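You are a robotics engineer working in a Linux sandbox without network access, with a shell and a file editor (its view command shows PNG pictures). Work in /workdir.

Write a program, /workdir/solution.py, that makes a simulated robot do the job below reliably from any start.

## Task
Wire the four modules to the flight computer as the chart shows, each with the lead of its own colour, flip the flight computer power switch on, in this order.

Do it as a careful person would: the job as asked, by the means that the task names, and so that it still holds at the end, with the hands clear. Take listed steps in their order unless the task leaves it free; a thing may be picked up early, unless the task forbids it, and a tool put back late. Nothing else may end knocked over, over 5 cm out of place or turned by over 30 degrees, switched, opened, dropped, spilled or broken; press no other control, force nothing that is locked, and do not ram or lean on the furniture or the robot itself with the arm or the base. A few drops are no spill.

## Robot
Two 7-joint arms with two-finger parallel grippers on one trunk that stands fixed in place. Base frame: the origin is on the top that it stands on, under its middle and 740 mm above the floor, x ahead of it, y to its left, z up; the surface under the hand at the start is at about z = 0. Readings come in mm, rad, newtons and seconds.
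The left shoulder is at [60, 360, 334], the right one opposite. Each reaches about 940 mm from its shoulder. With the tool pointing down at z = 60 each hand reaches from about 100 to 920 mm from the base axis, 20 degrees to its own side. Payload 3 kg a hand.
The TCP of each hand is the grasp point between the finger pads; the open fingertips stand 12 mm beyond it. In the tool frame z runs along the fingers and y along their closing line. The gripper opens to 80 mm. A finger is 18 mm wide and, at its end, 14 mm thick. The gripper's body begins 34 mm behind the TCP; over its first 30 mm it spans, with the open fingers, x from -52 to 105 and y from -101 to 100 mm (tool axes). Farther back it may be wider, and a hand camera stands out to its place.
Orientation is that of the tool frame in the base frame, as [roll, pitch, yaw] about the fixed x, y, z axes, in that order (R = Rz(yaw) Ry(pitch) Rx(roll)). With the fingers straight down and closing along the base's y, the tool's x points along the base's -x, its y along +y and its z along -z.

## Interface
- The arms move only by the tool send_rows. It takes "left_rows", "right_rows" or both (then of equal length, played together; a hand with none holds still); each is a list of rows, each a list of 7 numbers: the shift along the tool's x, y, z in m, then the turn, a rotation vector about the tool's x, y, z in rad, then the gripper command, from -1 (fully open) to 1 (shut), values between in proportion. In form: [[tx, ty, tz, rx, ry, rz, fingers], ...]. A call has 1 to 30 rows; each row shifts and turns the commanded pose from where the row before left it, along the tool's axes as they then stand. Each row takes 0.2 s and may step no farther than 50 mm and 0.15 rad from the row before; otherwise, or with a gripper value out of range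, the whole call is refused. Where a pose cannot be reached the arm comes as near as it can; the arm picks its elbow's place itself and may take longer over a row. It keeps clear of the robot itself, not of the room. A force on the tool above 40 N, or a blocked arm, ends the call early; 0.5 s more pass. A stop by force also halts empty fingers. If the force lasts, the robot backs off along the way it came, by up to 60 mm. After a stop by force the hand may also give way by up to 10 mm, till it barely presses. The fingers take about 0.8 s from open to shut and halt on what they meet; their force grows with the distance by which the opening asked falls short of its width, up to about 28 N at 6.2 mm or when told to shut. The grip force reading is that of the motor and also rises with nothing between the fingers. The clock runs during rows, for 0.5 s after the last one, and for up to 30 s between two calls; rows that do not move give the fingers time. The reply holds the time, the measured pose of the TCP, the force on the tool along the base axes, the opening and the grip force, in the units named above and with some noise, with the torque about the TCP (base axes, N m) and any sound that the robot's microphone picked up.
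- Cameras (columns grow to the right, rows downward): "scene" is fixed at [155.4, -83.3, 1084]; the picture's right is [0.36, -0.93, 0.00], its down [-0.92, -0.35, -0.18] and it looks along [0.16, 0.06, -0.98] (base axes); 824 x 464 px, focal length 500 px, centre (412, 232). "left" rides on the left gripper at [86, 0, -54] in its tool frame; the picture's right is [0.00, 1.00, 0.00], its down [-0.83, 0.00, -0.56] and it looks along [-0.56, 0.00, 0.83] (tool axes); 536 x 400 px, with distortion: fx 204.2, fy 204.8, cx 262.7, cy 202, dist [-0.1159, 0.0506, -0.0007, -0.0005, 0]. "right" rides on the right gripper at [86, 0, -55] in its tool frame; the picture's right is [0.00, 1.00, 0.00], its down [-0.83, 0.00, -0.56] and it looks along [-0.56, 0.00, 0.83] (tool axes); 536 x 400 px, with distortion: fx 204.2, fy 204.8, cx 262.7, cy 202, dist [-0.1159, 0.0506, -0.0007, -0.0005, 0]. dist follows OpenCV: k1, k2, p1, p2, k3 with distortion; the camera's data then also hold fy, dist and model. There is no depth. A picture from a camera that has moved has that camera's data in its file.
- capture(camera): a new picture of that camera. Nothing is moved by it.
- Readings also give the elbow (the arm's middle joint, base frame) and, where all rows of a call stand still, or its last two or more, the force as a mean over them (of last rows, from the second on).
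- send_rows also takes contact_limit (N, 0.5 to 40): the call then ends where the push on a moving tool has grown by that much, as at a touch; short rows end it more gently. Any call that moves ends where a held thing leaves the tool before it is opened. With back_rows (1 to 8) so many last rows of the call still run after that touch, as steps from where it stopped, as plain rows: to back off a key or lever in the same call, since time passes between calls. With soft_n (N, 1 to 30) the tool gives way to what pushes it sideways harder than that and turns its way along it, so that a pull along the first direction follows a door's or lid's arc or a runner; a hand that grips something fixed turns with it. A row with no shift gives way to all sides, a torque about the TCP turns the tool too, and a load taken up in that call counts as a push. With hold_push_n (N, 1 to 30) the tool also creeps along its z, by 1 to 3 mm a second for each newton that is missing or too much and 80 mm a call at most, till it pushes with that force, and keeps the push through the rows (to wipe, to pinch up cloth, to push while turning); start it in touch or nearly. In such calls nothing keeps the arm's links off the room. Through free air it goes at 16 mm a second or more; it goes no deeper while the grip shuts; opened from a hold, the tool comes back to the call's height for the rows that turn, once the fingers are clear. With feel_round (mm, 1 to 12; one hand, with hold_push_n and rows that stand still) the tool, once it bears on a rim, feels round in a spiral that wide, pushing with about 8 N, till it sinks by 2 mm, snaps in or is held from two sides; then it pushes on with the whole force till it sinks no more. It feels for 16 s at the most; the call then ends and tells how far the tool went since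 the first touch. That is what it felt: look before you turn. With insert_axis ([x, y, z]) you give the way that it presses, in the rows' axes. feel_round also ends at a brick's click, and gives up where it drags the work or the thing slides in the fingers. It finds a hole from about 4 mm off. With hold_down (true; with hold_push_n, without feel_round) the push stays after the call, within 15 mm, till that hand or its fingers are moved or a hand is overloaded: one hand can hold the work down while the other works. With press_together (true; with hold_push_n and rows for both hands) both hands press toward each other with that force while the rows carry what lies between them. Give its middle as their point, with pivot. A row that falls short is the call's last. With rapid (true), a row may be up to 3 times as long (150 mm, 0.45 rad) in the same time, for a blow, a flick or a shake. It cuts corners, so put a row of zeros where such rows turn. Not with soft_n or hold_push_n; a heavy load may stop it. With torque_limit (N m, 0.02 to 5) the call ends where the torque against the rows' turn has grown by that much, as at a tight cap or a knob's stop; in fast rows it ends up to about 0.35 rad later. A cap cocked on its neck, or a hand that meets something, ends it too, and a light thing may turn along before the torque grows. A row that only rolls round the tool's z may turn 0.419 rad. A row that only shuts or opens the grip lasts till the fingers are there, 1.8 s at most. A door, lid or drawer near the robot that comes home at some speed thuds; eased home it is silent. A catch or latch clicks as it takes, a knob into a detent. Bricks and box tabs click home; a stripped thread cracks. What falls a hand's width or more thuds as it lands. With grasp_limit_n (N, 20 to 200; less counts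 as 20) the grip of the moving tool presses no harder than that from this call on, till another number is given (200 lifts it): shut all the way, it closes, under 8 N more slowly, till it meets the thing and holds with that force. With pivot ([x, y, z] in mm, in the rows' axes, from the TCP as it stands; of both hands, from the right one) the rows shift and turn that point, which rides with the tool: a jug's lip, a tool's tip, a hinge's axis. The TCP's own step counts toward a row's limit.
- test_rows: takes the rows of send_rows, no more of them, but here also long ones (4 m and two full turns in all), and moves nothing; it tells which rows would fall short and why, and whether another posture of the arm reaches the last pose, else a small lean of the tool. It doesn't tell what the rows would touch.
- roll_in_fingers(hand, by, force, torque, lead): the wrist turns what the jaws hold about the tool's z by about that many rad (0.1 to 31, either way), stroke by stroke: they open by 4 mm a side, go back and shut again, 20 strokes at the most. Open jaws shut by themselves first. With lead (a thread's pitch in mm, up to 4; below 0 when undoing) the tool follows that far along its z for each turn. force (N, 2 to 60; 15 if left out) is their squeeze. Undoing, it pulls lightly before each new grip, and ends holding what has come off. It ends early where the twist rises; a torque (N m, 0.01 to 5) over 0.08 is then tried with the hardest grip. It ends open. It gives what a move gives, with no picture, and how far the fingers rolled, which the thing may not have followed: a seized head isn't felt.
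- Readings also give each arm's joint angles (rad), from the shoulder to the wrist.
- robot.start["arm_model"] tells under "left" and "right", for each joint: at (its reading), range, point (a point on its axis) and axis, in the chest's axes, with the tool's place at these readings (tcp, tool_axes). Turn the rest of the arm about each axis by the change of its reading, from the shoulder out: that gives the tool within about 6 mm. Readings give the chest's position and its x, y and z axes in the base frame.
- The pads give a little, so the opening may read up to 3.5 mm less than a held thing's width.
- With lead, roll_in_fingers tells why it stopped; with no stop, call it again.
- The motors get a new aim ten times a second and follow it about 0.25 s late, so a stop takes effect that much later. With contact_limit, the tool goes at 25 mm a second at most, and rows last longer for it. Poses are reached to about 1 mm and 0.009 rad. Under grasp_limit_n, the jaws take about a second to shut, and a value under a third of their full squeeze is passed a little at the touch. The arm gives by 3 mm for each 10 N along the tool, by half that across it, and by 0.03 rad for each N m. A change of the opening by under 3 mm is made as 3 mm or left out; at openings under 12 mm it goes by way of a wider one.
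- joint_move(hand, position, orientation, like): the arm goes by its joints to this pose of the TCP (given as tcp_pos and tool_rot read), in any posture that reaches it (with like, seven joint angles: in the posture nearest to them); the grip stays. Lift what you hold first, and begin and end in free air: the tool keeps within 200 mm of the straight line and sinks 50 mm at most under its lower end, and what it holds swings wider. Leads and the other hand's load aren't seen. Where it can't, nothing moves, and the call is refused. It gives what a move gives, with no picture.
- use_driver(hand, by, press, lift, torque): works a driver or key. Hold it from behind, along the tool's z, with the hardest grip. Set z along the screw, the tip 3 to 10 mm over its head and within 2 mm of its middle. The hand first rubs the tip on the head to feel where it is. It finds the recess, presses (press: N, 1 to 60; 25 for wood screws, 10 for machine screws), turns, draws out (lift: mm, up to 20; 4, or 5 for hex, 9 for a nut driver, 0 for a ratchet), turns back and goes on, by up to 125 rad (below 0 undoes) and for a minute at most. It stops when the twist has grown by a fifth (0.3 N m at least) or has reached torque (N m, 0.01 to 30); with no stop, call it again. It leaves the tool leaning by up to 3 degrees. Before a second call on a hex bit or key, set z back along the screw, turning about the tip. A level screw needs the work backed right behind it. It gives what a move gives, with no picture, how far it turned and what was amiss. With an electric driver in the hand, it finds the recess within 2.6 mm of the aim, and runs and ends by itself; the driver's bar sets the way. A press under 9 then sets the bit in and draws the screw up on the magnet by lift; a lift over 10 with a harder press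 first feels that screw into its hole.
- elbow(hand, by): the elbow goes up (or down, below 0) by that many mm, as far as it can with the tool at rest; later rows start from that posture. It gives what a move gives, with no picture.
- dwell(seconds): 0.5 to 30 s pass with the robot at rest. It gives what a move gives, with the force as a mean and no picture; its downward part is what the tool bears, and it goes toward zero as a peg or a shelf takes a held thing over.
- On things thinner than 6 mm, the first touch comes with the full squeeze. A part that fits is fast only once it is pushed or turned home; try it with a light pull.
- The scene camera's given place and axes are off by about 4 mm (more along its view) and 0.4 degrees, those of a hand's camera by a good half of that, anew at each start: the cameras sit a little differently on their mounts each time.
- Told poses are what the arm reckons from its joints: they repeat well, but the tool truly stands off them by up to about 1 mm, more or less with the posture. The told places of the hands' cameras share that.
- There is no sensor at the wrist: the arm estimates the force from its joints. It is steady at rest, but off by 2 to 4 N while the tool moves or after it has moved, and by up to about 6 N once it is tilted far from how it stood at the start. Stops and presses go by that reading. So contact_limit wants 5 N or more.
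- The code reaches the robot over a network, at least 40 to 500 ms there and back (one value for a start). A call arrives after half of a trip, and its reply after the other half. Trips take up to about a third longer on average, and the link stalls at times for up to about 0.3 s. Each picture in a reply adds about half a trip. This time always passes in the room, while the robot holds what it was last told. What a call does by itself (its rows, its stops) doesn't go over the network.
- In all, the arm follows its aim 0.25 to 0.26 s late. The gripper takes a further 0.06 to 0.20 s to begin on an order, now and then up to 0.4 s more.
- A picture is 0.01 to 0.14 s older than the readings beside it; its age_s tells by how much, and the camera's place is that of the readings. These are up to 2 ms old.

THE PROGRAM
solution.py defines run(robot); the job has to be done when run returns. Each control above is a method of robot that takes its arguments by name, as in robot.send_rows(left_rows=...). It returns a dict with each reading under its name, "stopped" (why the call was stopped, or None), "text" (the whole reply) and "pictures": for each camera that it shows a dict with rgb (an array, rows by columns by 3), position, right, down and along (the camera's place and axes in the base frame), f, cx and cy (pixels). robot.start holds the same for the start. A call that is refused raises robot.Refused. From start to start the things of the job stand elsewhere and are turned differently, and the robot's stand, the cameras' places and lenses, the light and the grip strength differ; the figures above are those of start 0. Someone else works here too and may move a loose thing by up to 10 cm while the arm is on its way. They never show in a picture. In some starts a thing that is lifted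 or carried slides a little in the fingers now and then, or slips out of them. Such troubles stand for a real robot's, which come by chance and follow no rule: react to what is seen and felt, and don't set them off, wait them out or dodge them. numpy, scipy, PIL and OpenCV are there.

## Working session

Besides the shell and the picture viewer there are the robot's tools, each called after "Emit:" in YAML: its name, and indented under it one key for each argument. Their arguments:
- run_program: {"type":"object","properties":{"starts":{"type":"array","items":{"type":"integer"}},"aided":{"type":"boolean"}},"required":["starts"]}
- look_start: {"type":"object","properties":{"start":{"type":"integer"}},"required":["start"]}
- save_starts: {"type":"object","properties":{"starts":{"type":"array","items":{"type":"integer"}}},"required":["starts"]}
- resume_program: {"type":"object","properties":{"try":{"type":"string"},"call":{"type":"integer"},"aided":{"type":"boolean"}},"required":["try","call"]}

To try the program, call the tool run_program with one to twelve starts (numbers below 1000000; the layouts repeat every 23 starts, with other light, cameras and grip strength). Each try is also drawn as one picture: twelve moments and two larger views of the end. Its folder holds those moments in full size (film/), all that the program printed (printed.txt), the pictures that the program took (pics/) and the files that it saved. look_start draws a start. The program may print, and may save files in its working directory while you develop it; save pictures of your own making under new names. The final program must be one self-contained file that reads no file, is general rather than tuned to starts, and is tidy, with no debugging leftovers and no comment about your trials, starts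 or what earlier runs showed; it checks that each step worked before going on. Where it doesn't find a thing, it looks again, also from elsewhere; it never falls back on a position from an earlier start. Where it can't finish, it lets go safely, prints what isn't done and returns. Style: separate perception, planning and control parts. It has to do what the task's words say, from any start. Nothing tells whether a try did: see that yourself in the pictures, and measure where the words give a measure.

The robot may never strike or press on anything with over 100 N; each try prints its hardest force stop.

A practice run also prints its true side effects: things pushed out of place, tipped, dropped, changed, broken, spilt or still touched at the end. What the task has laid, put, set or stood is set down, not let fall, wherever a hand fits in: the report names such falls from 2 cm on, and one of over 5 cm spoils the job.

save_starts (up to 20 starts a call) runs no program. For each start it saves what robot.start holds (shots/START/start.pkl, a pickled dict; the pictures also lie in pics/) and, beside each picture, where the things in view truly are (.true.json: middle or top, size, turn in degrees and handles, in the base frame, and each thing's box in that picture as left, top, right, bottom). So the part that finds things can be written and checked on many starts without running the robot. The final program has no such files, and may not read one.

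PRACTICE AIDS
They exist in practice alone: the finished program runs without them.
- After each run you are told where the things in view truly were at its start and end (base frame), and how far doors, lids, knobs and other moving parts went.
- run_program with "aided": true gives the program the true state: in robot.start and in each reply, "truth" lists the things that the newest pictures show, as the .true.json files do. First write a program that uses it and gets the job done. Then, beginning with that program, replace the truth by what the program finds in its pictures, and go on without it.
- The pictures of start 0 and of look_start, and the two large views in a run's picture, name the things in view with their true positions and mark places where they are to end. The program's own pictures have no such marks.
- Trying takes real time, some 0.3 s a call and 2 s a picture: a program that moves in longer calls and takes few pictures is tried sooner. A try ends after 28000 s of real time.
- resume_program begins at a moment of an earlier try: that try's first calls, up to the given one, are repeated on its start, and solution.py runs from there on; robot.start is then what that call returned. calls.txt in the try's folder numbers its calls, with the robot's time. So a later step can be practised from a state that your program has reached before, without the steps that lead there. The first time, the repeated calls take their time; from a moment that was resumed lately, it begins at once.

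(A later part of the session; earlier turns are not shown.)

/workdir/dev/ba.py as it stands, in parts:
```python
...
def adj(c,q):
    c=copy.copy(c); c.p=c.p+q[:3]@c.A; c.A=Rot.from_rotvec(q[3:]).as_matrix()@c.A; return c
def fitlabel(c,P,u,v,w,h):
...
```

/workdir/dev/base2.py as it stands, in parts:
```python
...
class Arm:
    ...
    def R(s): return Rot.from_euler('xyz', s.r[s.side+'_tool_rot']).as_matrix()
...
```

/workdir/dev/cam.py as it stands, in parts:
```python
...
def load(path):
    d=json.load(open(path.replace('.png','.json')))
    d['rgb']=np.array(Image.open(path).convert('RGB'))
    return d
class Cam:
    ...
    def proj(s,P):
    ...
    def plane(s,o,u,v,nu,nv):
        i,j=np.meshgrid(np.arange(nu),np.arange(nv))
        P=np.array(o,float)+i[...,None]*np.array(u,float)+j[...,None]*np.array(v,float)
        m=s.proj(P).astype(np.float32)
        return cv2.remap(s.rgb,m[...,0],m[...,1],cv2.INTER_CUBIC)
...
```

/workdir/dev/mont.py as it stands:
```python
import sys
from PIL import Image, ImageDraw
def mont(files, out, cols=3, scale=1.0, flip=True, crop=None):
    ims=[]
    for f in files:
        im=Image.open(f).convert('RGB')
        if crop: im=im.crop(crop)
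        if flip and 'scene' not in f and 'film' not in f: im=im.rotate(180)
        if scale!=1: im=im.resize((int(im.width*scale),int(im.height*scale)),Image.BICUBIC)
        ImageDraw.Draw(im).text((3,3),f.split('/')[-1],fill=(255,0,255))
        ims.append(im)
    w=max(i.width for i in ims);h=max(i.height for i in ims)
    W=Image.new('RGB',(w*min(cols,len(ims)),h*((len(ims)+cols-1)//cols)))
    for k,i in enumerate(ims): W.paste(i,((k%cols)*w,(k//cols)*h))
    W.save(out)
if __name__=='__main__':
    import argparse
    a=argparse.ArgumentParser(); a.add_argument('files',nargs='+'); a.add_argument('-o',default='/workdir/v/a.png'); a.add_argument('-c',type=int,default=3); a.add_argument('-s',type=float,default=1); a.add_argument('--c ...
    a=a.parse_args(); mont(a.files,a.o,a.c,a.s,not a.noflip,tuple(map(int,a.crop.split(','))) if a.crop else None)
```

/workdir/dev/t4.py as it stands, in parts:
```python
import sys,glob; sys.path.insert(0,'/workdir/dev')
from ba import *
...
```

View /workdir/v/a.png

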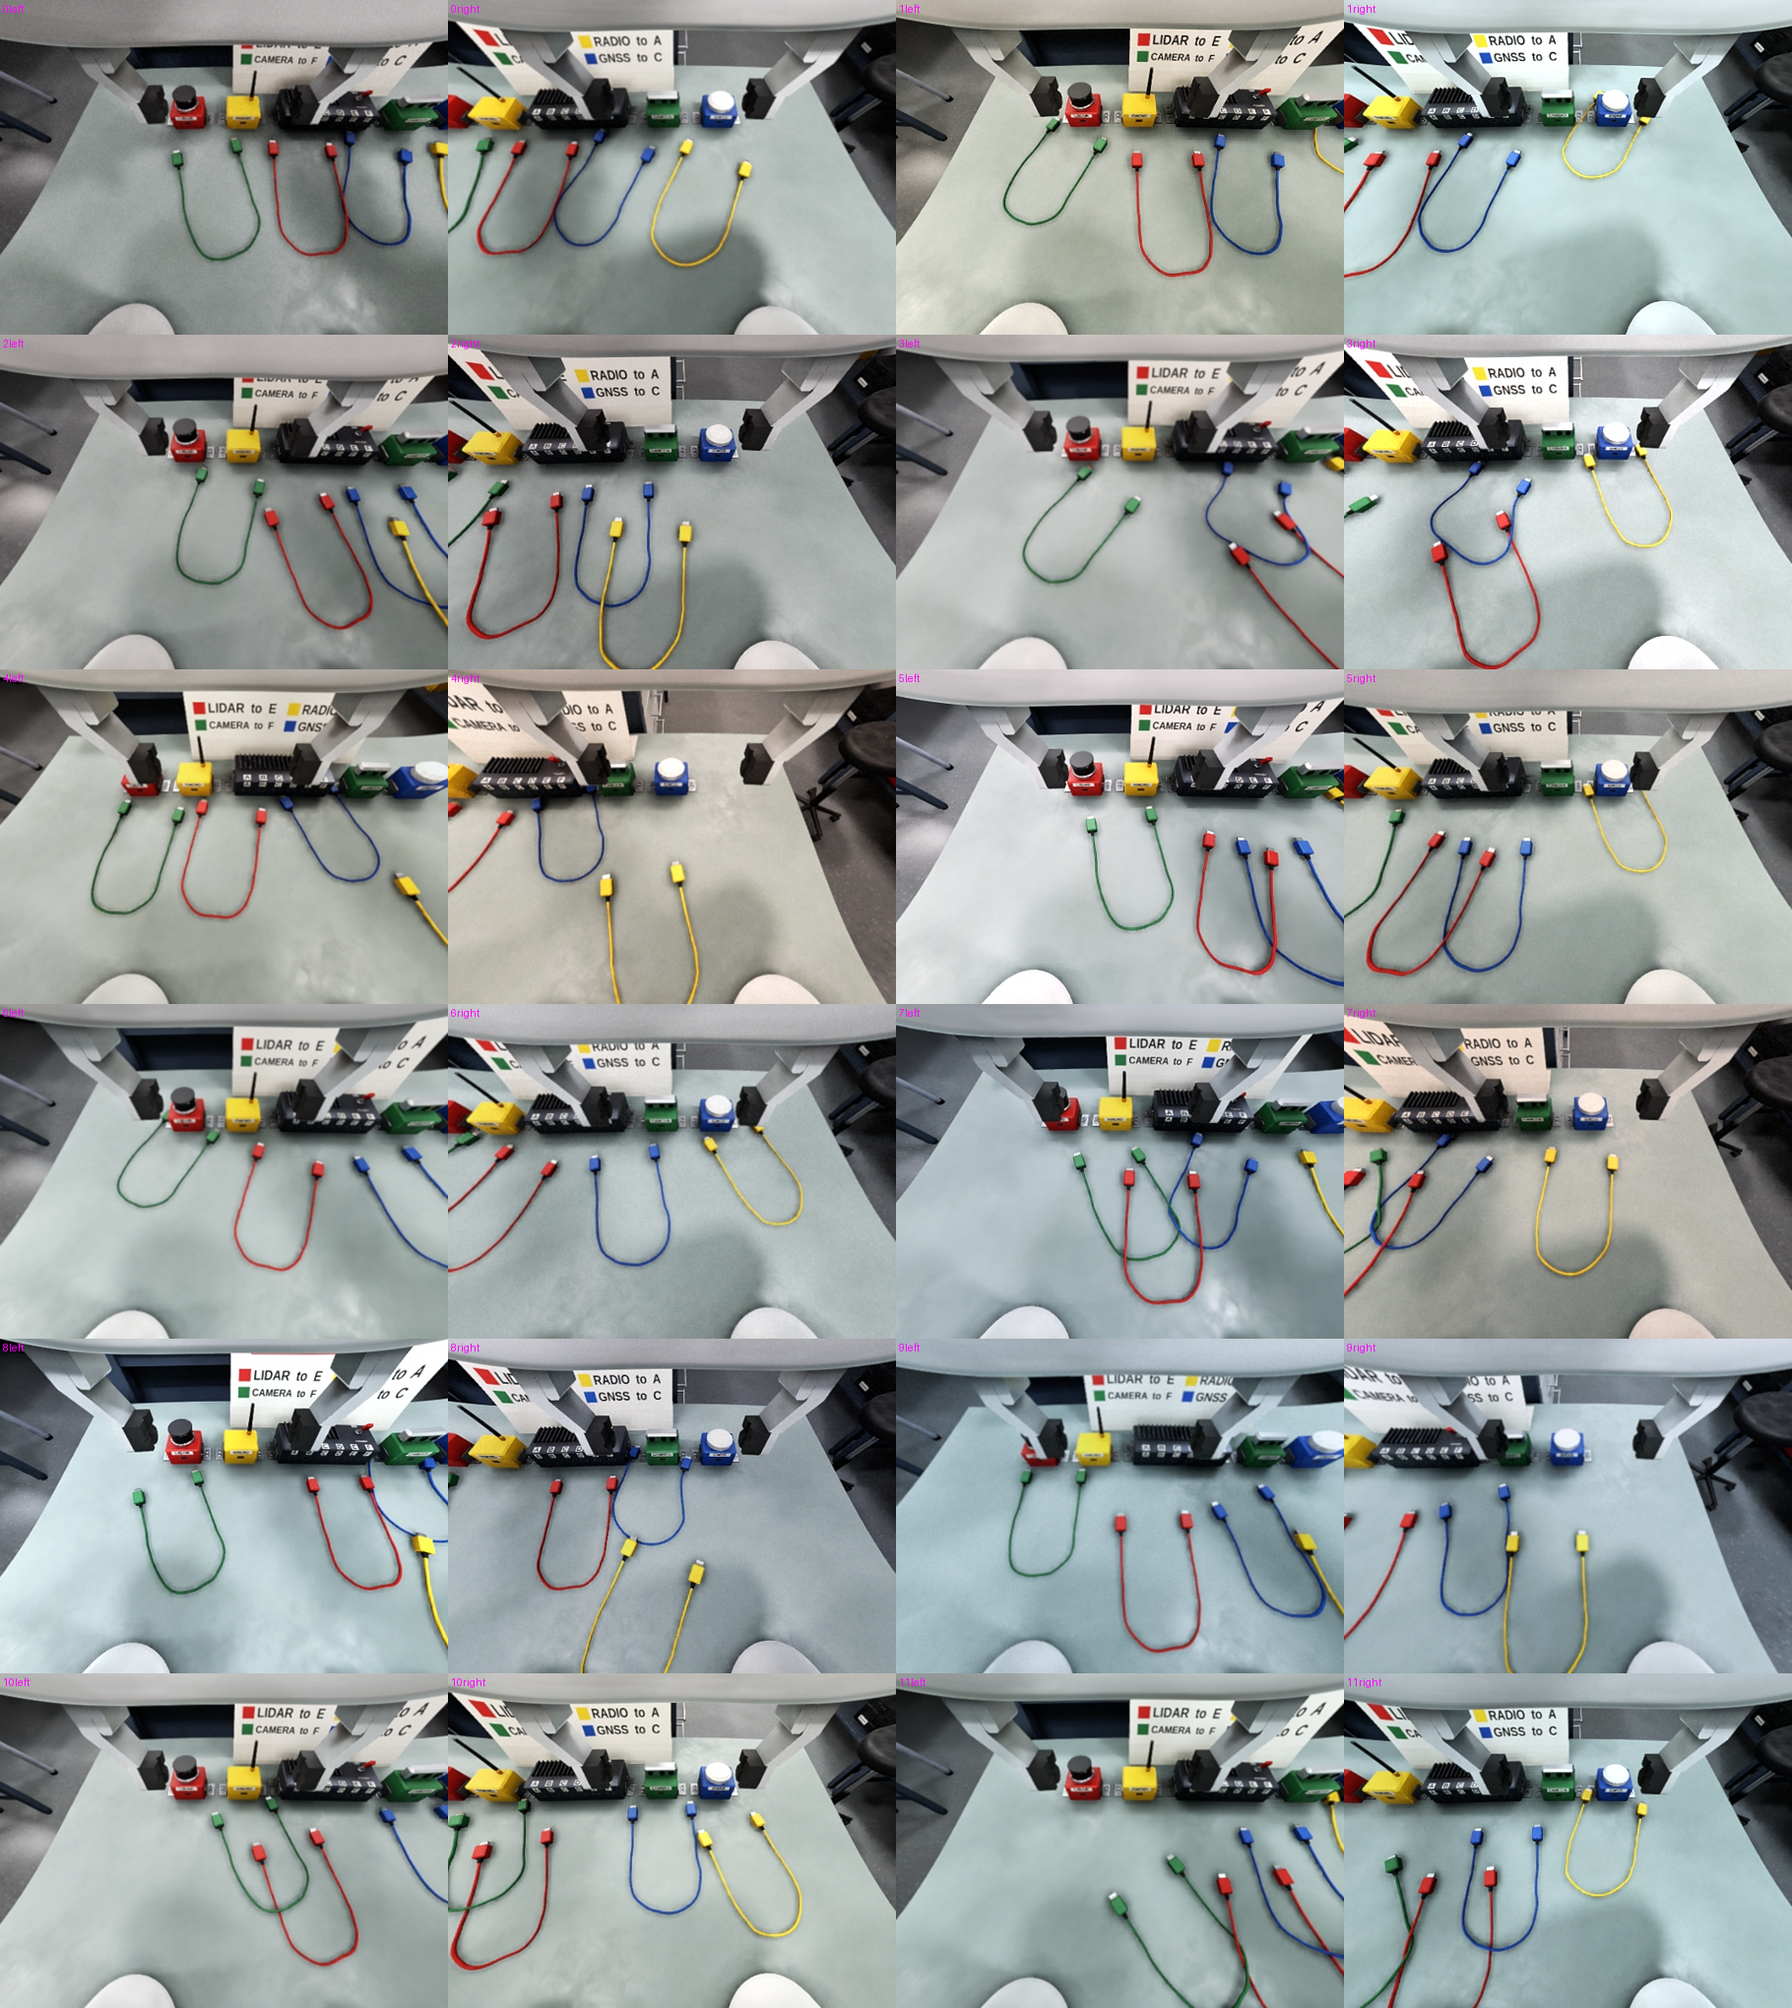

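```bash
cd /workdir; python3 -c "
import pickle,numpy as np
for k in (0,3,4,9):
    log=pickle.load(open(f'runs/013_start{k}/log.pkl','rb'))
    print(k)
    for l in log: print(' ',l['tag'],l['side'],l['p'],l['q'])
" | head -40; grep -n "err" runs/013_start3/printed.txt | cut -c1-170; head -c 1500 runs/013_start3/calls.txt; ls runs/012_start0/pics | head -50
```

```text
0
  survey left [290.  220.4 239.8] [0.305, -0.731, 0.225, 2.943, 0.241, 1.065, 0.333]
  survey right [ 290.1 -220.6  240.8] [0.304, -0.733, 0.223, 2.941, 0.244, 1.068, 0.33]
  cal left [428.8  70.1 129.4] [0.236, 0.134, 0.407, 2.573, -0.168, 0.344, 0.188]
  cal left [ 4.187e+02 -4.000e-01  1.492e+02] [0.363, 0.225, 0.405, 2.314, -0.033, 0.693, 0.791]
  cal left [429.  -69.8 129.8] [0.653, 0.368, 0.222, 2.159, -0.304, 0.637, 1.707]
  cal left [408.9  -0.5 139.5] [2.114, 0.546, -1.292, 2.52, -1.1, 0.052, 2.072]
  chart left [4.485e+02 2.000e-01 2.795e+02] [2.573, 0.557, -1.813, 2.546, -0.862, 0.161, 1.716]
  mod left [409.  249.5 109. ] [1.613, 0.415, -1.492, 2.831, -1.312, -0.358, 1.564]
  cal right [428.8 -70.6 129.6] [0.239, 0.134, 0.403, 2.571, -0.154, 0.353, 0.176]
  cal right [419.    0.5 149.8] [0.367, 0.223, 0.401, 2.314, -0.024, 0.696, 0.785]
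  cal right [428.7  70.2 130. ] [0.656, 0.367, 0.218, 2.161, -0.302, 0.634, 1.709]
  cal right [4.094e+02 3.000e-01 1.400e+02] [2.11, 0.536, -1.29, 2.52, -1.101, 0.059, 2.07]
  mod right [ 408.6 -250.5  109.9] [1.62, 0.405, -1.501, 2.829, -1.326, -0.347, 1.573]
3
  survey left [288.9 219.7 239.5] [0.328, -0.728, 0.204, 2.943, 0.227, 1.063, 0.349]
  survey right [ 289.5 -220.2  240.1] [0.279, -0.733, 0.251, 2.939, 0.265, 1.075, 0.312]
  cal left [429.2  70.2 129.8] [0.265, 0.133, 0.379, 2.571, -0.155, 0.347, 0.182]
  cal left [ 4.194e+02 -4.000e-01  1.498e+02] [0.387, 0.222, 0.38, 2.314, -0.016, 0.693, 0.777]
  cal left [429.2 -70.5 130. ] [0.674, 0.365, 0.201, 2.164, -0.293, 0.625, 1.703]
  cal left [ 4.087e+02 -3.000e-01  1.404e+02] [2.117, 0.545, -1.297, 2.524, -1.093, 0.045, 2.066]
  chart left [ 4.495e+02 -3.000e-01  2.798e+02] [2.571, 0.552, -1.81, 2.543, -0.845, 0.168, 1.702]
  mod left [409.  249.2 110.1] [1.614, 0.415, -1.497, 2.819, -1.356, -0.358, 1.606]
  cal right [429.1 -69.7 130.1] [0.204, 0.136, 0.436, 2.569, -0.162, 0.351, 0.187]
  cal right [418.6   0.6 150.3] [0.337, 0.223, 0.433, 2.318, -0.035, 0.693, 0.789]
  cal right [428.4  70.3 130.5] [0.63, 0.367, 0.246, 2.161, -0.309, 0.635, 1.707]
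  cal right [4.086e+02 2.000e-01 1.405e+02] [2.119, 0.545, -1.299, 2.524, -1.098, 0.047, 2.068]
  mod right [ 408.6 -249.4  110.1] [1.621, 0.438, -1.501, 2.831, -1.316, -0.386, 1.574]
4
  survey left [289.8 220.7 239.4] [0.305, -0.731, 0.223, 2.944, 0.244, 1.063, 0.333]
  survey right [ 289.7 -220.6  240. ] [0.471, -0.719, 0.035, 2.948, 0.112, 1.045, 0.436]
  cal left [429.6 170.4 130.1] [0.265, 0.002, 0.209, 2.744, 0.049, 0.298, -0.168]
  cal left [419.1 100.2 149.7] [0.34, 0.056, 0.271, 2.531, 0.07, 0.642, 0.557]
  cal left [430.1  30.7 130.2] [0.532, 0.199, 0.197, 2.424, -0.284, 0.515, 1.576]
  cal left [409.9 100.9 139.6] [2.339, 0.881, -1.178, 2.601, 1.939, 0.112, -0.522]
  chart left [449.8 100.7 280.1] [2.433, 0.408, -1.436, 2.524, 1.806, -0.387, -0.805]
  mod left [409.2 349.9 109.6] [1.89, 0.552, -1.466, 2.85, 1.861, 0.389, -1.288]
  cal right [429.2  29.9 129.3] [0.476, 0.286, 0.319, 2.335, -0.244, 0.445, 0.394]
  cal right [419.3  99.6 150.1] [0.639, 0.391, 0.262, 2.046, -0.035, 0.778, 0.913]
  cal right [429.3 170.  130.1] [0.922, 0.55, 0.063, 1.84, -0.194, 0.759, 1.716]
1:l 9.5 p [378.8  59.4 200. ] err [-1.2 -0.6  0. ] [-0.   0.1  0.1] F [-2.0, 1.6, 0.6] w 79.9 []
2:l 11.5 p [429.2  70.2 129.8] err [-0.8  0.2 -0.2] [-0.1 -0.1 -0. ] F [-2.4, 1.8, 1.2] w 79.9 []
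3:l 13.8 p [ 4.194e+02 -4.000e-01  1.498e+02] err [-0.6 -0.4 -0.2] [-0.1  0.1  0.2] F [-1.3, 2.3, 0.1] w 79.9 []
4:l 16.1 p [429.2 -70.5 130. ] err [-0.8 -0.5  0. ] [-0.2 -0.2  0.1] F [-1.7, 1.5, 0.3] w 79.9 []
5:l 19.2 p [ 4.087e+02 -3.000e-01  1.404e+02] err [-1.3 -0.3  0.4] [-0.2  0.1 -0. ] F [-1.4, 0.8, 1.0] w 79.9 []
6:l 21.0 p [ 4.495e+02 -3.000e-01  2.798e+02] err [-0.5 -0.3 -0.2] [-0.1  0.2  0. ] F [-2.0, 0.8, -0.8] w 79.9 []
7:l 24.0 p [409.  249.2 110.1] err [-1.  -0.8  0.1] [-0.1  0.1 -0.1] F [-1.7, 0.7, 1.2] w 79.9 []
8:l 25.5 p [387.4 302.7 158.8] err [  57.4 -147.3 -141.2] [ -0.1 -15.1  -0.1] F [-1.1, 1.9, 0.5] w 79.9 []
9:r 28.4 p [378.5 -59.8 200.8] err [-1.5  0.2  0.8] [-0.3  0.1  0.2] F [-2.7, 1.7, 1.4] w 79.9 []
10:r 30.4 p [429.1 -69.7 130.1] err [-0.9  0.3  0.1] [ 0.3  0.1 -0.2] F [-1.6, 0.3, -0.1] w 79.9 []
11:r 32.7 p [418.6   0.6 150.3] err [-1.4  0.6  0.3] [0.1 0.1 0.1] F [-2.5, 0.8, 0.1] w 79.9 []
12:r 35.0 p [428.4  70.3 130.5] err [-1.6  0.3  0.5] [0.2 0.3 0.1] F [-2.5, 0.0, 0.1] w 79.9 []
13:r 38.2 p [4.086e+02 2.000e-01 1.405e+02] err [-1.4  0.2  0.5] [0.2 0.  0.2] F [-2.0, 0.9, 1.3] w 79.9 []
14:r 40.8 p [ 408.6 -249.4  110.1] err [-1.4  0.6  0.1] [ 0.4 -0.2  0.2] F [-1.8, 0.3, 0.5] w 79.9 []
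15:r 42.5 p [ 387.1 -303.   159. ] err [  57.1  147.  -141. ] [  0.1 -15.2   0.2] F [-1.1, 1.9, 0.7] w 79.9 []
1 0.8 s send_rows
2 2.5 s send_rows
3 4.1 s send_rows
4 4.3 s capture
5 4.5 s capture
6 6.6 s send_rows
7 9.5 s send_rows
8 11.5 s send_rows
9 11.6 s capture
10 13.8 s send_rows
11 14.0 s capture
12 16.1 s send_rows
13 16.3 s capture
14 19.2 s send_rows
15 19.3 s capture
16 21.0 s send_rows
17 21.2 s capture
18 24.0 s send_rows
19 24.1 s capture
20 25.5 s send_rows
21 28.4 s send_rows
22 30.4 s send_rows
23 30.5 s capture
24 32.7 s send_rows
25 32.9 s capture
26 35.0 s send_rows
27 35.2 s capture
28 38.2 s send_rows
29 38.3 s capture
30 40.8 s send_rows
31 41.0 s capture
32 42.5 s send_rows
000_left.json
000_left.png
000_right.json
000_right.png
000_scene.json
000_scene.png
011_right.json
011_right.png
022_right.json
022_right.png
034_left.json
034_left.png
040_left.json
040_left.png
043_left.json
043_left.png
047_left.json
047_left.png
050_left.json
050_left.png
055_left.json
055_left.png
058_left.json
058_left.png
062_left.json
062_left.png
065_left.json
065_left.png
069_left.json
069_left.png
072_left.json
072_left.png
075_left.json
075_left.png
078_left.json
078_left.png
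```

```bash
cd /workdir; cat > dev/kin.py <<'E'
import pickle,numpy as np
from scipy.spatial.transform import Rotation as Rot
from scipy.optimize import least_squares
st=pickle.load(open('/workdir/shots/3/start.pkl','rb'))
def tool(yaw=0.0, lean=0.0):
    return Rot.from_euler('z', yaw).as_matrix() @ Rot.from_euler('y', -lean).as_matrix() @ np.diag([-1.0, 1.0, -1.0])
def fk(side,q):
    m=st['arm_model'][side]; R=np.eye(3); t=np.array(st['chest position'],float); pts=[]
    for a,p,q0,qi in zip(m['axis'],m['point'],m['at'],q):
        a=np.array(a)/np.linalg.norm(a); p=np.array(p); pts.append(R@p+t)
        Ri=Rot.from_rotvec(a*(qi-q0)).as_matrix(); t=t+R@(p-Ri@p); R=R@Ri
    return R@m['tcp']+t, R@np.array(m['tool_axes']).T, pts
def ik(side,p,R,q3=0.2,q0=None):
    def res(q):
        a,B,_=fk(side,q)
        return np.r_[(a-p)/200,Rot.from_matrix(B@R.T).as_rotvec(),0.01*(q[2]-q3),0.003*q[4]]
    rg=np.array(st['arm_model'][side]['range'])
    s=least_squares(res,q0 if q0 is not None else [0.3,0.3,q3,2.3,0,0.6,0.3],bounds=(rg[:,0],rg[:,1]))
    return s.x,np.abs(s.fun[:6]).max()
if __name__=='__main__':
    np.set_printoptions(precision=2,suppress=True,linewidth=150)
    for lean in (0,0.2,0.35):
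        for x in (250,435):
            for y in (450,310,200,100,0,-100,-200,-300,-400,-450):
                q,e=ik('left',np.array([x,y,30.]),tool(0,lean)); print(lean,x,y,q,round(e,3))
E
python3 dev/kin.py
```

```text
0 250 450 [-1.11  0.24  0.25  2.94 -1.97  0.06  1.1 ] 0.0
0 250 310 [-0.44  0.24  0.27  2.95 -2.07  0.07  1.89] 0.0
0 250 200 [ 0.13  0.25  0.2   2.9  -1.64  0.05  1.96] 0.0
0 250 100 [ 0.96  0.24  0.    2.91  0.07 -0.01  0.89] 0.0
0 250 0 [ 0.87  0.34  0.14  2.65 -0.31  0.16  1.32] 0.0
0 250 -100 [ 0.97  0.48  0.17  2.36 -0.25  0.31  1.36] 0.0
0 250 -200 [ 1.06  0.64  0.17  2.03 -0.22  0.49  1.39] 0.0
0 250 -300 [ 1.13  0.86  0.18  1.6  -0.21  0.7   1.41] 0.0
0 250 -400 [ 1.23  1.22  0.18  0.91 -0.2   1.03  1.4 ] 0.0
0 250 -450 [ 1.34  1.46  0.01  0.47 -0.01  1.14  1.34] 0.08
0 435 450 [-0.44  0.32  0.13  2.71 -0.34  0.12  0.02] 0.0
0 435 310 [-0.07  0.31  0.12  2.74 -0.35  0.11  0.39] 0.0
0 435 200 [ 0.19  0.34  0.14  2.65 -0.31  0.16  0.63] 0.0
0 435 100 [ 0.39  0.41  0.16  2.5  -0.27  0.24  0.81] 0.0
0 435 0 [ 0.56  0.51  0.17  2.29 -0.24  0.35  0.94] 0.0
0 435 -100 [ 0.7   0.65  0.17  2.02 -0.22  0.49  1.04] 0.0
0 435 -200 [ 0.82  0.83  0.18  1.67 -0.21  0.67  1.11] 0.0
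0 435 -300 [ 0.94  1.09  0.18  1.15 -0.2   0.92  1.14] 0.0
0 435 -400 [ 1.11  1.46  0.    0.47 -0.    1.1   1.11] 0.112
0 435 -450 [ 1.14  1.47  0.    0.47 -0.    0.99  1.14] 0.237
0.2 250 450 [ 0.19  0.51 -0.97  3.04 -1.21 -0.58  0.44] 0.105
0.2 250 310 [-1.3   0.38  1.03  3.03 -2.4   0.39  2.08] 0.0
0.2 250 200 [-1.05  0.75  1.2   2.99 -2.05  0.79  2.08] 0.0
0.2 250 100 [ 1.31  0.35 -0.    2.84  1.1  -0.22  0.21] 0.0
0.2 250 0 [ 0.98  0.35 -0.    2.6  -1.12  0.18  2.08] 0.0
0.2 250 -100 [ 1.    0.48  0.13  2.35 -0.83  0.33  1.9 ] 0.0
0.2 250 -200 [ 1.1   0.64  0.14  2.04 -0.62  0.48  1.77] 0.0
0.2 250 -300 [ 1.18  0.85  0.15  1.63 -0.5   0.67  1.67] 0.0
0.2 250 -400 [ 1.27  1.18  0.16  0.99 -0.42  0.97  1.57] 0.0
0.2 250 -450 [ 1.43  1.47 -0.17  0.47 -0.03  1.12  1.42] 0.062
0.2 435 450 [-0.45  0.36  0.19  2.81  0.06 -0.22 -0.33] 0.0
0.2 435 310 [ 0.1   0.36  0.14  2.82  0.39 -0.25 -0.16] 0.0
0.2 435 200 [ 0.03  0.39  0.17  2.55 -1.54  0.1   1.71] 0.0
0.2 435 100 [ 0.34  0.43  0.13  2.47 -1.17  0.15  1.61] 0.0
0.2 435 0 [ 0.58  0.51  0.12  2.31 -0.85  0.24  1.49] 0.0
0.2 435 -100 [ 0.74  0.63  0.13  2.07 -0.64  0.38  1.43] 0.0
0.2 435 -200 [ 0.86  0.8   0.14  1.74 -0.52  0.55  1.39] 0.0
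0.2 435 -300 [ 0.97  1.04  0.15  1.27 -0.44  0.78  1.35] 0.0
0.2 435 -400 [ 1.19  1.48 -0.17  0.47 -0.02  1.05  1.19] 0.079
0.2 435 -450 [ 1.22  1.49 -0.18  0.47 -0.    0.94  1.21] 0.21
0.35 250 450 [-0.33  0.44 -0.64  3.04 -1.16 -0.58  0.14] 0.154
0.35 250 310 [-1.41  0.51  1.03  3.04 -2.57  0.51  2.08] 0.055
0.35 250 200 [-1.12  0.99  1.18  3.04 -2.24  1.09  2.08] 0.022
0.35 250 100 [ 1.23  0.44  0.15  2.84  1.13 -0.45  0.26] 0.0
0.35 250 0 [ 1.85  0.47 -0.76  2.65 -0.9   0.01  2.08] 0.0
0.35 250 -100 [ 1.37  0.48 -0.2   2.35 -0.91  0.3   2.08] 0.0
0.35 250 -200 [ 1.13  0.64  0.14  2.02 -0.89  0.54  2.03] 0.0
0.35 250 -300 [ 1.22  0.85  0.14  1.63 -0.72  0.7   1.87] 0.0
0.35 250 -400 [ 1.3   1.18  0.14  1.01 -0.59  0.97  1.7 ] 0.0
0.35 250 -450 [ 1.49  1.49 -0.31  0.47 -0.04  1.11  1.49] 0.054
0.35 435 450 [-0.52  0.44  0.21  2.85 -0.07 -0.47 -0.28] 0.0
0.35 435 310 [ 0.04  0.44  0.18  2.87  0.29 -0.52 -0.08] 0.0
0.35 435 200 [ 0.48  0.46  0.14  2.74  0.66 -0.43 -0.05] 0.0
0.35 435 100 [ 1.07  0.53 -0.17  2.51  1.1  -0.22 -0.18] 0.0
0.35 435 0 [ 0.55  0.52  0.14  2.28 -1.35  0.29  1.96] 0.0
0.35 435 -100 [ 0.74  0.63  0.12  2.06 -1.03  0.39  1.79] 0.0
0.35 435 -200 [ 0.88  0.79  0.13  1.76 -0.81  0.53  1.66] 0.0
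0.35 435 -300 [ 1.    1.02  0.14  1.32 -0.65  0.73  1.53] 0.0
0.35 435 -400 [ 1.25  1.5  -0.3   0.47 -0.04  1.01  1.26] 0.058
0.35 435 -450 [ 1.27  1.51 -0.33  0.47 -0.01  0.91  1.28] 0.193
```

```bash
cd /workdir; python3 dev/mont.py runs/012_start0/pics/0{22_right,34_left,40_left,43_left,47_left,50_left}.png -c 3 -s 2.2 --crop 143,150,383,360; ls runs/00[6-9]_start0/pics runs/01[01]_start0/pics | grep -v json | tr '\n' ' '
```

```text
runs/006_start0/pics: 000_left.png 000_right.png 000_scene.png 005_right.png 011_right.png 013_right.png 015_right.png 018_right.png 023_right.png 047_right.png 048_scene.png  runs/007_start0/pics: 057_right.png 075_right.png  runs/008_start0/pics: 077_right.png 151_right.png  runs/009_start0/pics: 078_right.png 086_right.png 096_right.png 102_right.png 105_right.png 106_scene.png 109_right.png 111_right.png 116_right.png  runs/010_start0/pics: 103_right.png 109_right.png 112_right.png 118_right.png  runs/011_start0/pics: 000_left.png 000_right.png 000_scene.png 012_right.png 023_right.png 034_left.png 042_left.png 045_left.png 048_left.png 051_left.png 057_left.png 
```

View /workdir/v/a.png

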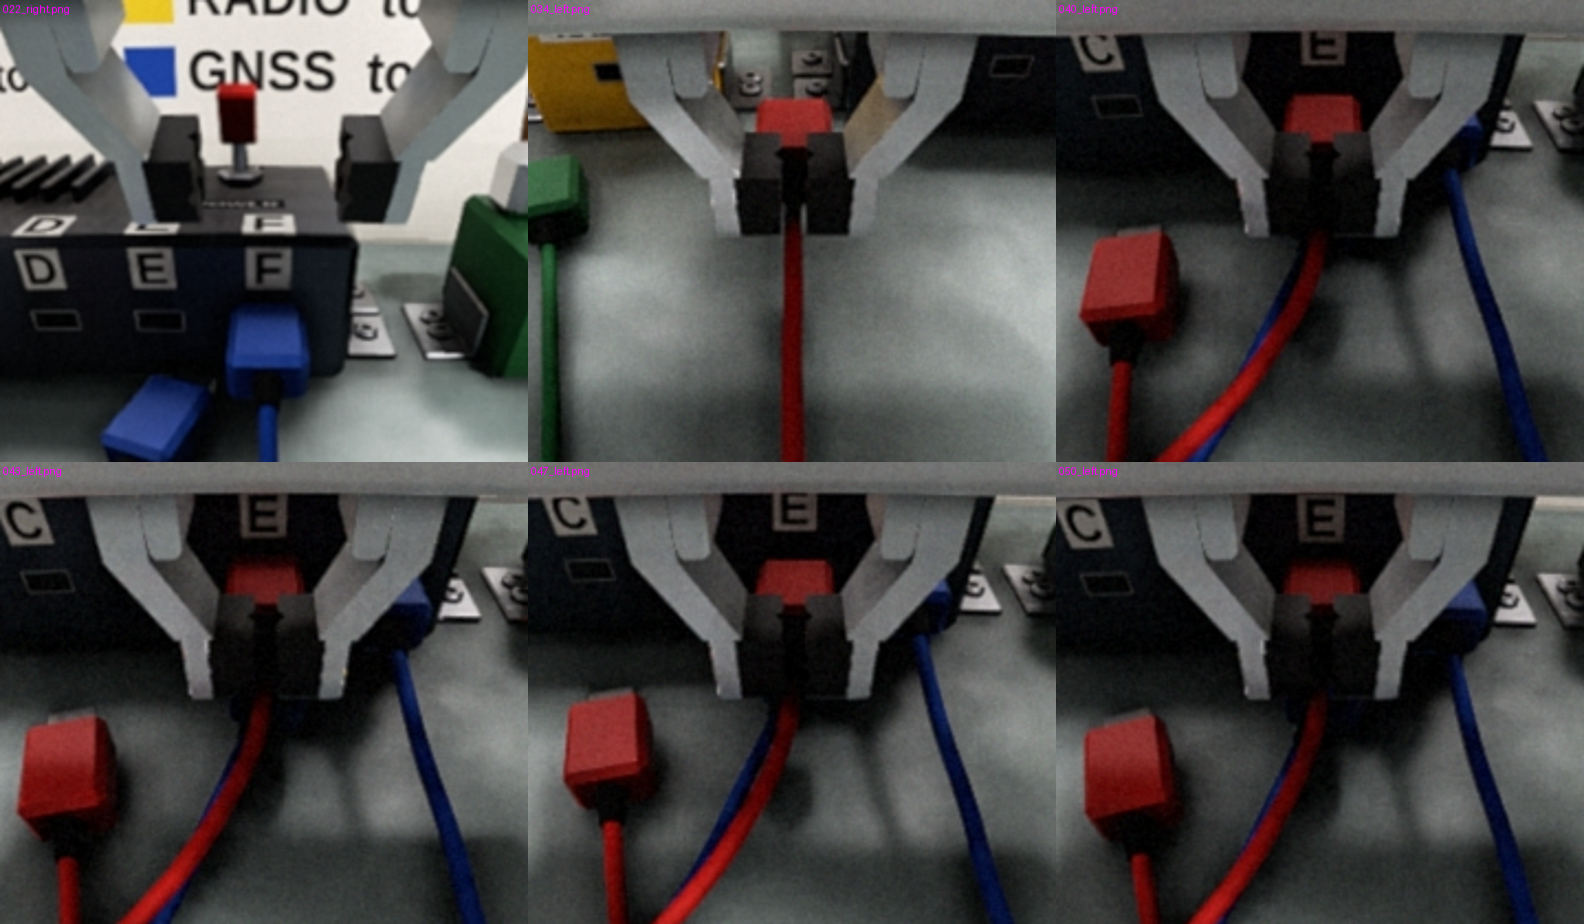

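```bash
cd /workdir; cat > dev/col.py <<'E'
import sys,pickle; sys.path.insert(0,'/workdir/dev')
from cam import *
import matplotlib; matplotlib.use('Agg'); import matplotlib.pyplot as plt
fig,ax=plt.subplots(3,4,figsize=(16,10))
for k in range(12):
    log=pickle.load(open(f'runs/013_start{k}/log.pkl','rb'))
    g={}
    for l in log[:2]:
        c=Cam(l['pic']); t=c.plane([150,-400,0],[0,4,0],[4,0,0],200,70).reshape(-1,3); t=t[t.min(1)>40]
        g[l['side']]=np.median(t,0)
    print(k,g)
    a=ax.flat[k]
    for l in log:
        if l['tag'] in('chart',): continue
        im=l['pic']['rgb'][:330].astype(np.float32)/g[l['side']].astype(np.float32)
        im=cv2.GaussianBlur(im,(0,0),0.7)
        h=cv2.cvtColor(im,cv2.COLOR_RGB2HSV).reshape(-1,3)[::7]
        s=h[:,1]*h[:,2]/(h[:,2]+0.1)
        m=s>0.06
        a.scatter((h[m,0]+40)%360-40,s[m],c=np.clip(im.reshape(-1,3)[::7][m]*0.7,0,1),s=1)
plt.tight_layout(); plt.savefig('v/a.png',dpi=90)
E
python3 dev/col.py
```

```text
Traceback (most recent call last):
  File "/workdir/dev/col.py", line 3, in <module>
    import matplotlib; matplotlib.use('Agg'); import matplotlib.pyplot as plt
    ^^^^^^^^^^^^^^^^^
ModuleNotFoundError: No module named 'matplotlib'
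```

View /workdir/v/a.png

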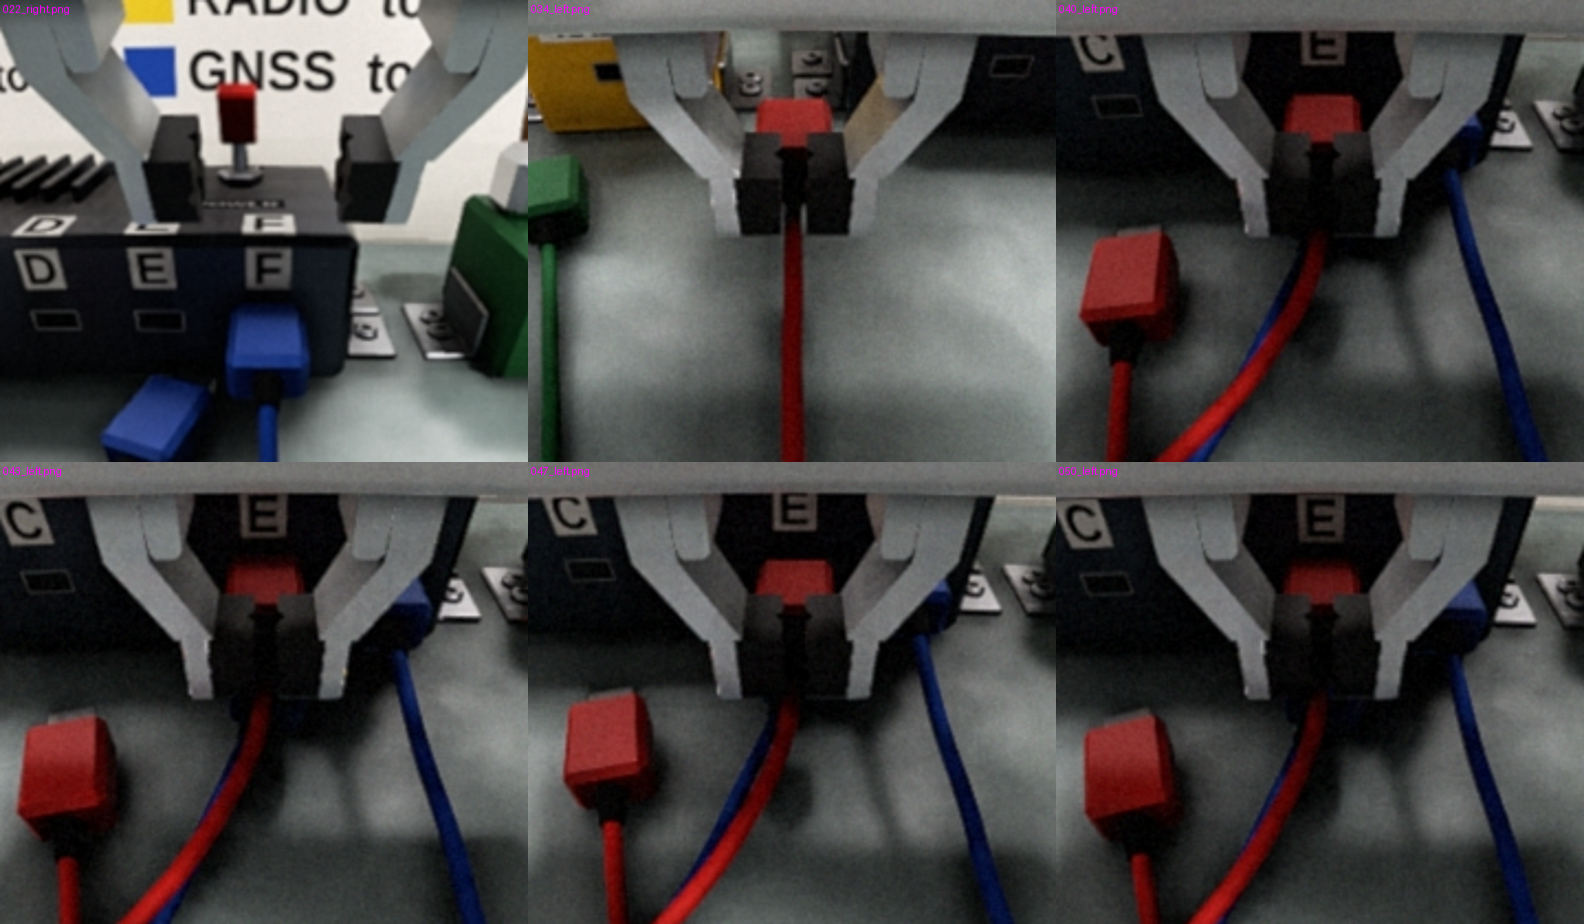

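```bash
cd /workdir; cat > dev/col.py <<'E'
import sys,pickle; sys.path.insert(0,'/workdir/dev')
from cam import *
W=np.full((4*210,3*370,3),255,np.uint8)
for k in range(12):
    log=pickle.load(open(f'runs/013_start{k}/log.pkl','rb'))
    g={}
    for l in log[:2]:
        c=Cam(l['pic']); t=c.plane([150,-400,0],[0,4,0],[4,0,0],200,70).reshape(-1,3); t=t[t.min(1)>40]
        g[l['side']]=np.median(t,0)
    print(k,g)
    a=W[(k//3)*210:(k//3)*210+205,(k%3)*370:(k%3)*370+365]
    a[0:201:20]=200; a[:,10::30]=200
    for l in log:
        if l['tag'] in('chart',): continue
        im=l['pic']['rgb'][:330].astype(np.float32)/g[l['side']].astype(np.float32)
        im=cv2.GaussianBlur(im,(0,0),0.7)
        h=cv2.cvtColor(im,cv2.COLOR_RGB2HSV).reshape(-1,3)[::3]
        s=h[:,1]*h[:,2]/(h[:,2]+0.1)
        a[(200-s*200).astype(int),((h[:,0]+40)%360).astype(int)]=np.clip(im.reshape(-1,3)[::3]*180,0,255)
Image.fromarray(W).save('v/a.png')
E
python3 dev/col.py
```

```text
0 {'left': array([137., 144., 140.]), 'right': array([147., 154., 147.])}
1 {'left': array([172., 177., 164.]), 'right': array([185., 207., 205.])}
2 {'left': array([141., 147., 142.]), 'right': array([147., 151., 148.])}
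3 {'left': array([170., 175., 172.]), 'right': array([190., 198., 197.])}
4 {'left': array([169., 173., 163.]), 'right': array([188., 183., 170.])}
5 {'left': array([187., 193., 194.]), 'right': array([176., 182., 175.])}
6 {'left': array([171., 181., 179.]), 'right': array([167., 177., 177.])}
7 {'left': array([157., 173., 177.]), 'right': array([164., 165., 157.])}
8 {'left': array([173., 193., 196.]), 'right': array([156., 167., 172.])}
9 {'left': array([152., 175., 182.]), 'right': array([156., 174., 180.])}
10 {'left': array([168., 178., 175.]), 'right': array([181., 190., 184.])}
11 {'left': array([150., 168., 167.]), 'right': array([153., 176., 176.])}
```

View /workdir/v/a.png

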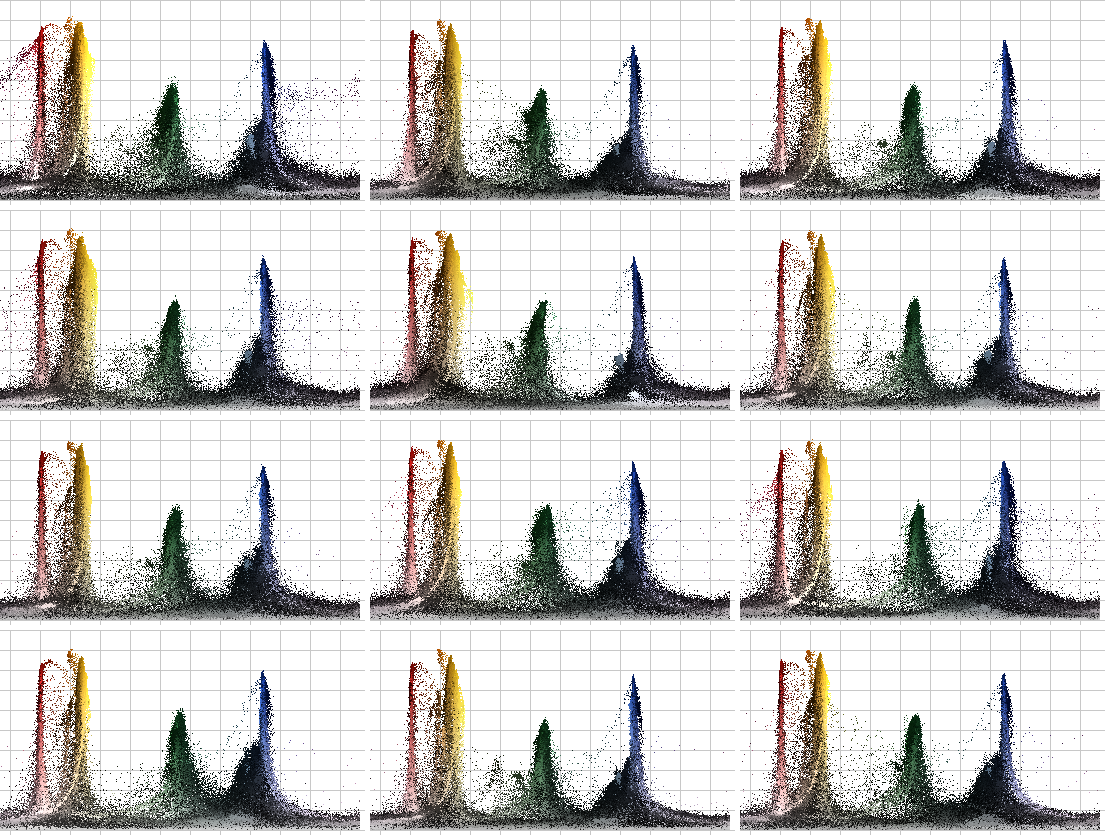

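```bash
cd /workdir; cat > dev/ba2.py <<'E'
import sys,pickle; sys.path.insert(0,'/workdir/dev')
from ba import *
np.set_printoptions(precision=2,suppress=True,linewidth=170)
allp=[];Q={}
for k in range(12):
    log=pickle.load(open(f'runs/013_start{k}/log.pkl','rb'))
    y0=[t for l in log for t in l['truth'] if 'switch' in t['name']][0]['centre'][1]+70
    for side in('left','right'):
        C=[Cam(l['pic']) for l in log if l['side']==side and l['tag']=='cal']
        ys=np.linspace(80,-80,6)+y0
        pts=[np.array([455,y,41.]) for y in ys]+[np.array([463.4,y,50.]) for y in ys]
        ax=[((0,-1,0),(0,0,-1))]*6+[((0,-1,0),(-1,0,0))]*6
        q=np.zeros(6)
        for it in range(3):
            obs=[]
            for ci,c in enumerate(C):
                for pi,P in enumerate(pts):
                    o=fitlabel(adj(c,q),P,*ax[pi],13 if pi<6 else 14,13 if pi<6 else 14)
                    if o is not None: obs.append((ci,pi,o))
            def res(x):
                cs=[adj(c,x[:6]) for c in C];P=x[6:].reshape(-1,3)
                return np.r_[np.concatenate([cs[ci].proj(P[pi][None])[0]-o for ci,pi,o in obs]),0.001*(P-np.array(pts)).ravel()]
            s=least_squares(res,np.r_[q,np.ravel(pts)],loss='soft_l1',f_scale=0.3)
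            q=s.x[:6];pts=list(s.x[6:].reshape(-1,3))
        P=np.array(pts)-[0,y0,0]; allp.append(P); Q[k,side]=q
        print(k,side[0],y0,len(obs),q[:3],np.degrees(q[3:]),round(np.median(np.abs(s.fun[:2*len(obs)])),2),np.median(P[:6]-np.c_[np.zeros(6),ys-y0,np.zeros(6)],0),np.median(P[6:]-np.c_[np.zeros(6),ys-y0,np.zeros(6)],0))
print(np.median(allp,0).T)
pickle.dump(Q,open('dev/Q.pkl','wb'))
E
python3 dev/ba2.py
```

```text
0 l 0.0 33 [ 0.75  2.43 -3.49] [0.37 0.19 0.22] 0.03 [455.48  -0.52  41.57] [464.94  -0.48  50.84]
0 r 0.0 34 [ 1.8   0.88 -0.08] [ 0.23 -0.25  0.09] 0.04 [454.33   0.8   41.07] [463.83   0.69  50.43]
1 l 0.0 31 [ 1.5  -2.82 -2.02] [ 0.27 -0.01 -0.21] 0.05 [453.05   0.81  39.3 ] [462.84   0.77  48.79]Traceback (most recent call last):
  File "/workdir/dev/ba2.py", line 23, in <module>
    s=least_squares(res,np.r_[q,np.ravel(pts)],loss='soft_l1',f_scale=0.3)
    return func(*args, **kwargs)
    vector_fun = VectorFunction(
        fun_wrapped,
    ...<6 lines>...
        workers=workers
    )
    self._update_fun()
    ~~~~~~~~~~~~~~~~^^
    self.f = self.fun_wrapped(xp_copy(self.x))
             ~~~~~~~~~~~~~~~~^^^^^^^^^^^^^^^^^
    return np.atleast_1d(self.fun(x))
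                         ~~~~~~~~^^^
    return self.f(x, *self.args, **self.kwargs)
           ~~~~~~^^^^^^^^^^^^^^^^^^^^^^^^^^^^^^
  File "/workdir/dev/ba2.py", line 22, in res
    return np.r_[np.concatenate([cs[ci].proj(P[pi][None])[0]-o for ci,pi,o in obs]),0.001*(P-np.array(pts)).ravel()]
                 ~~~~~~~~~~~~~~^^^^^^^^^^^^^^^^^^^^^^^^^^^^^^^^^^^^^^^^^^^^^^^^^^^^
ValueError: need at least one array to concatenate
```

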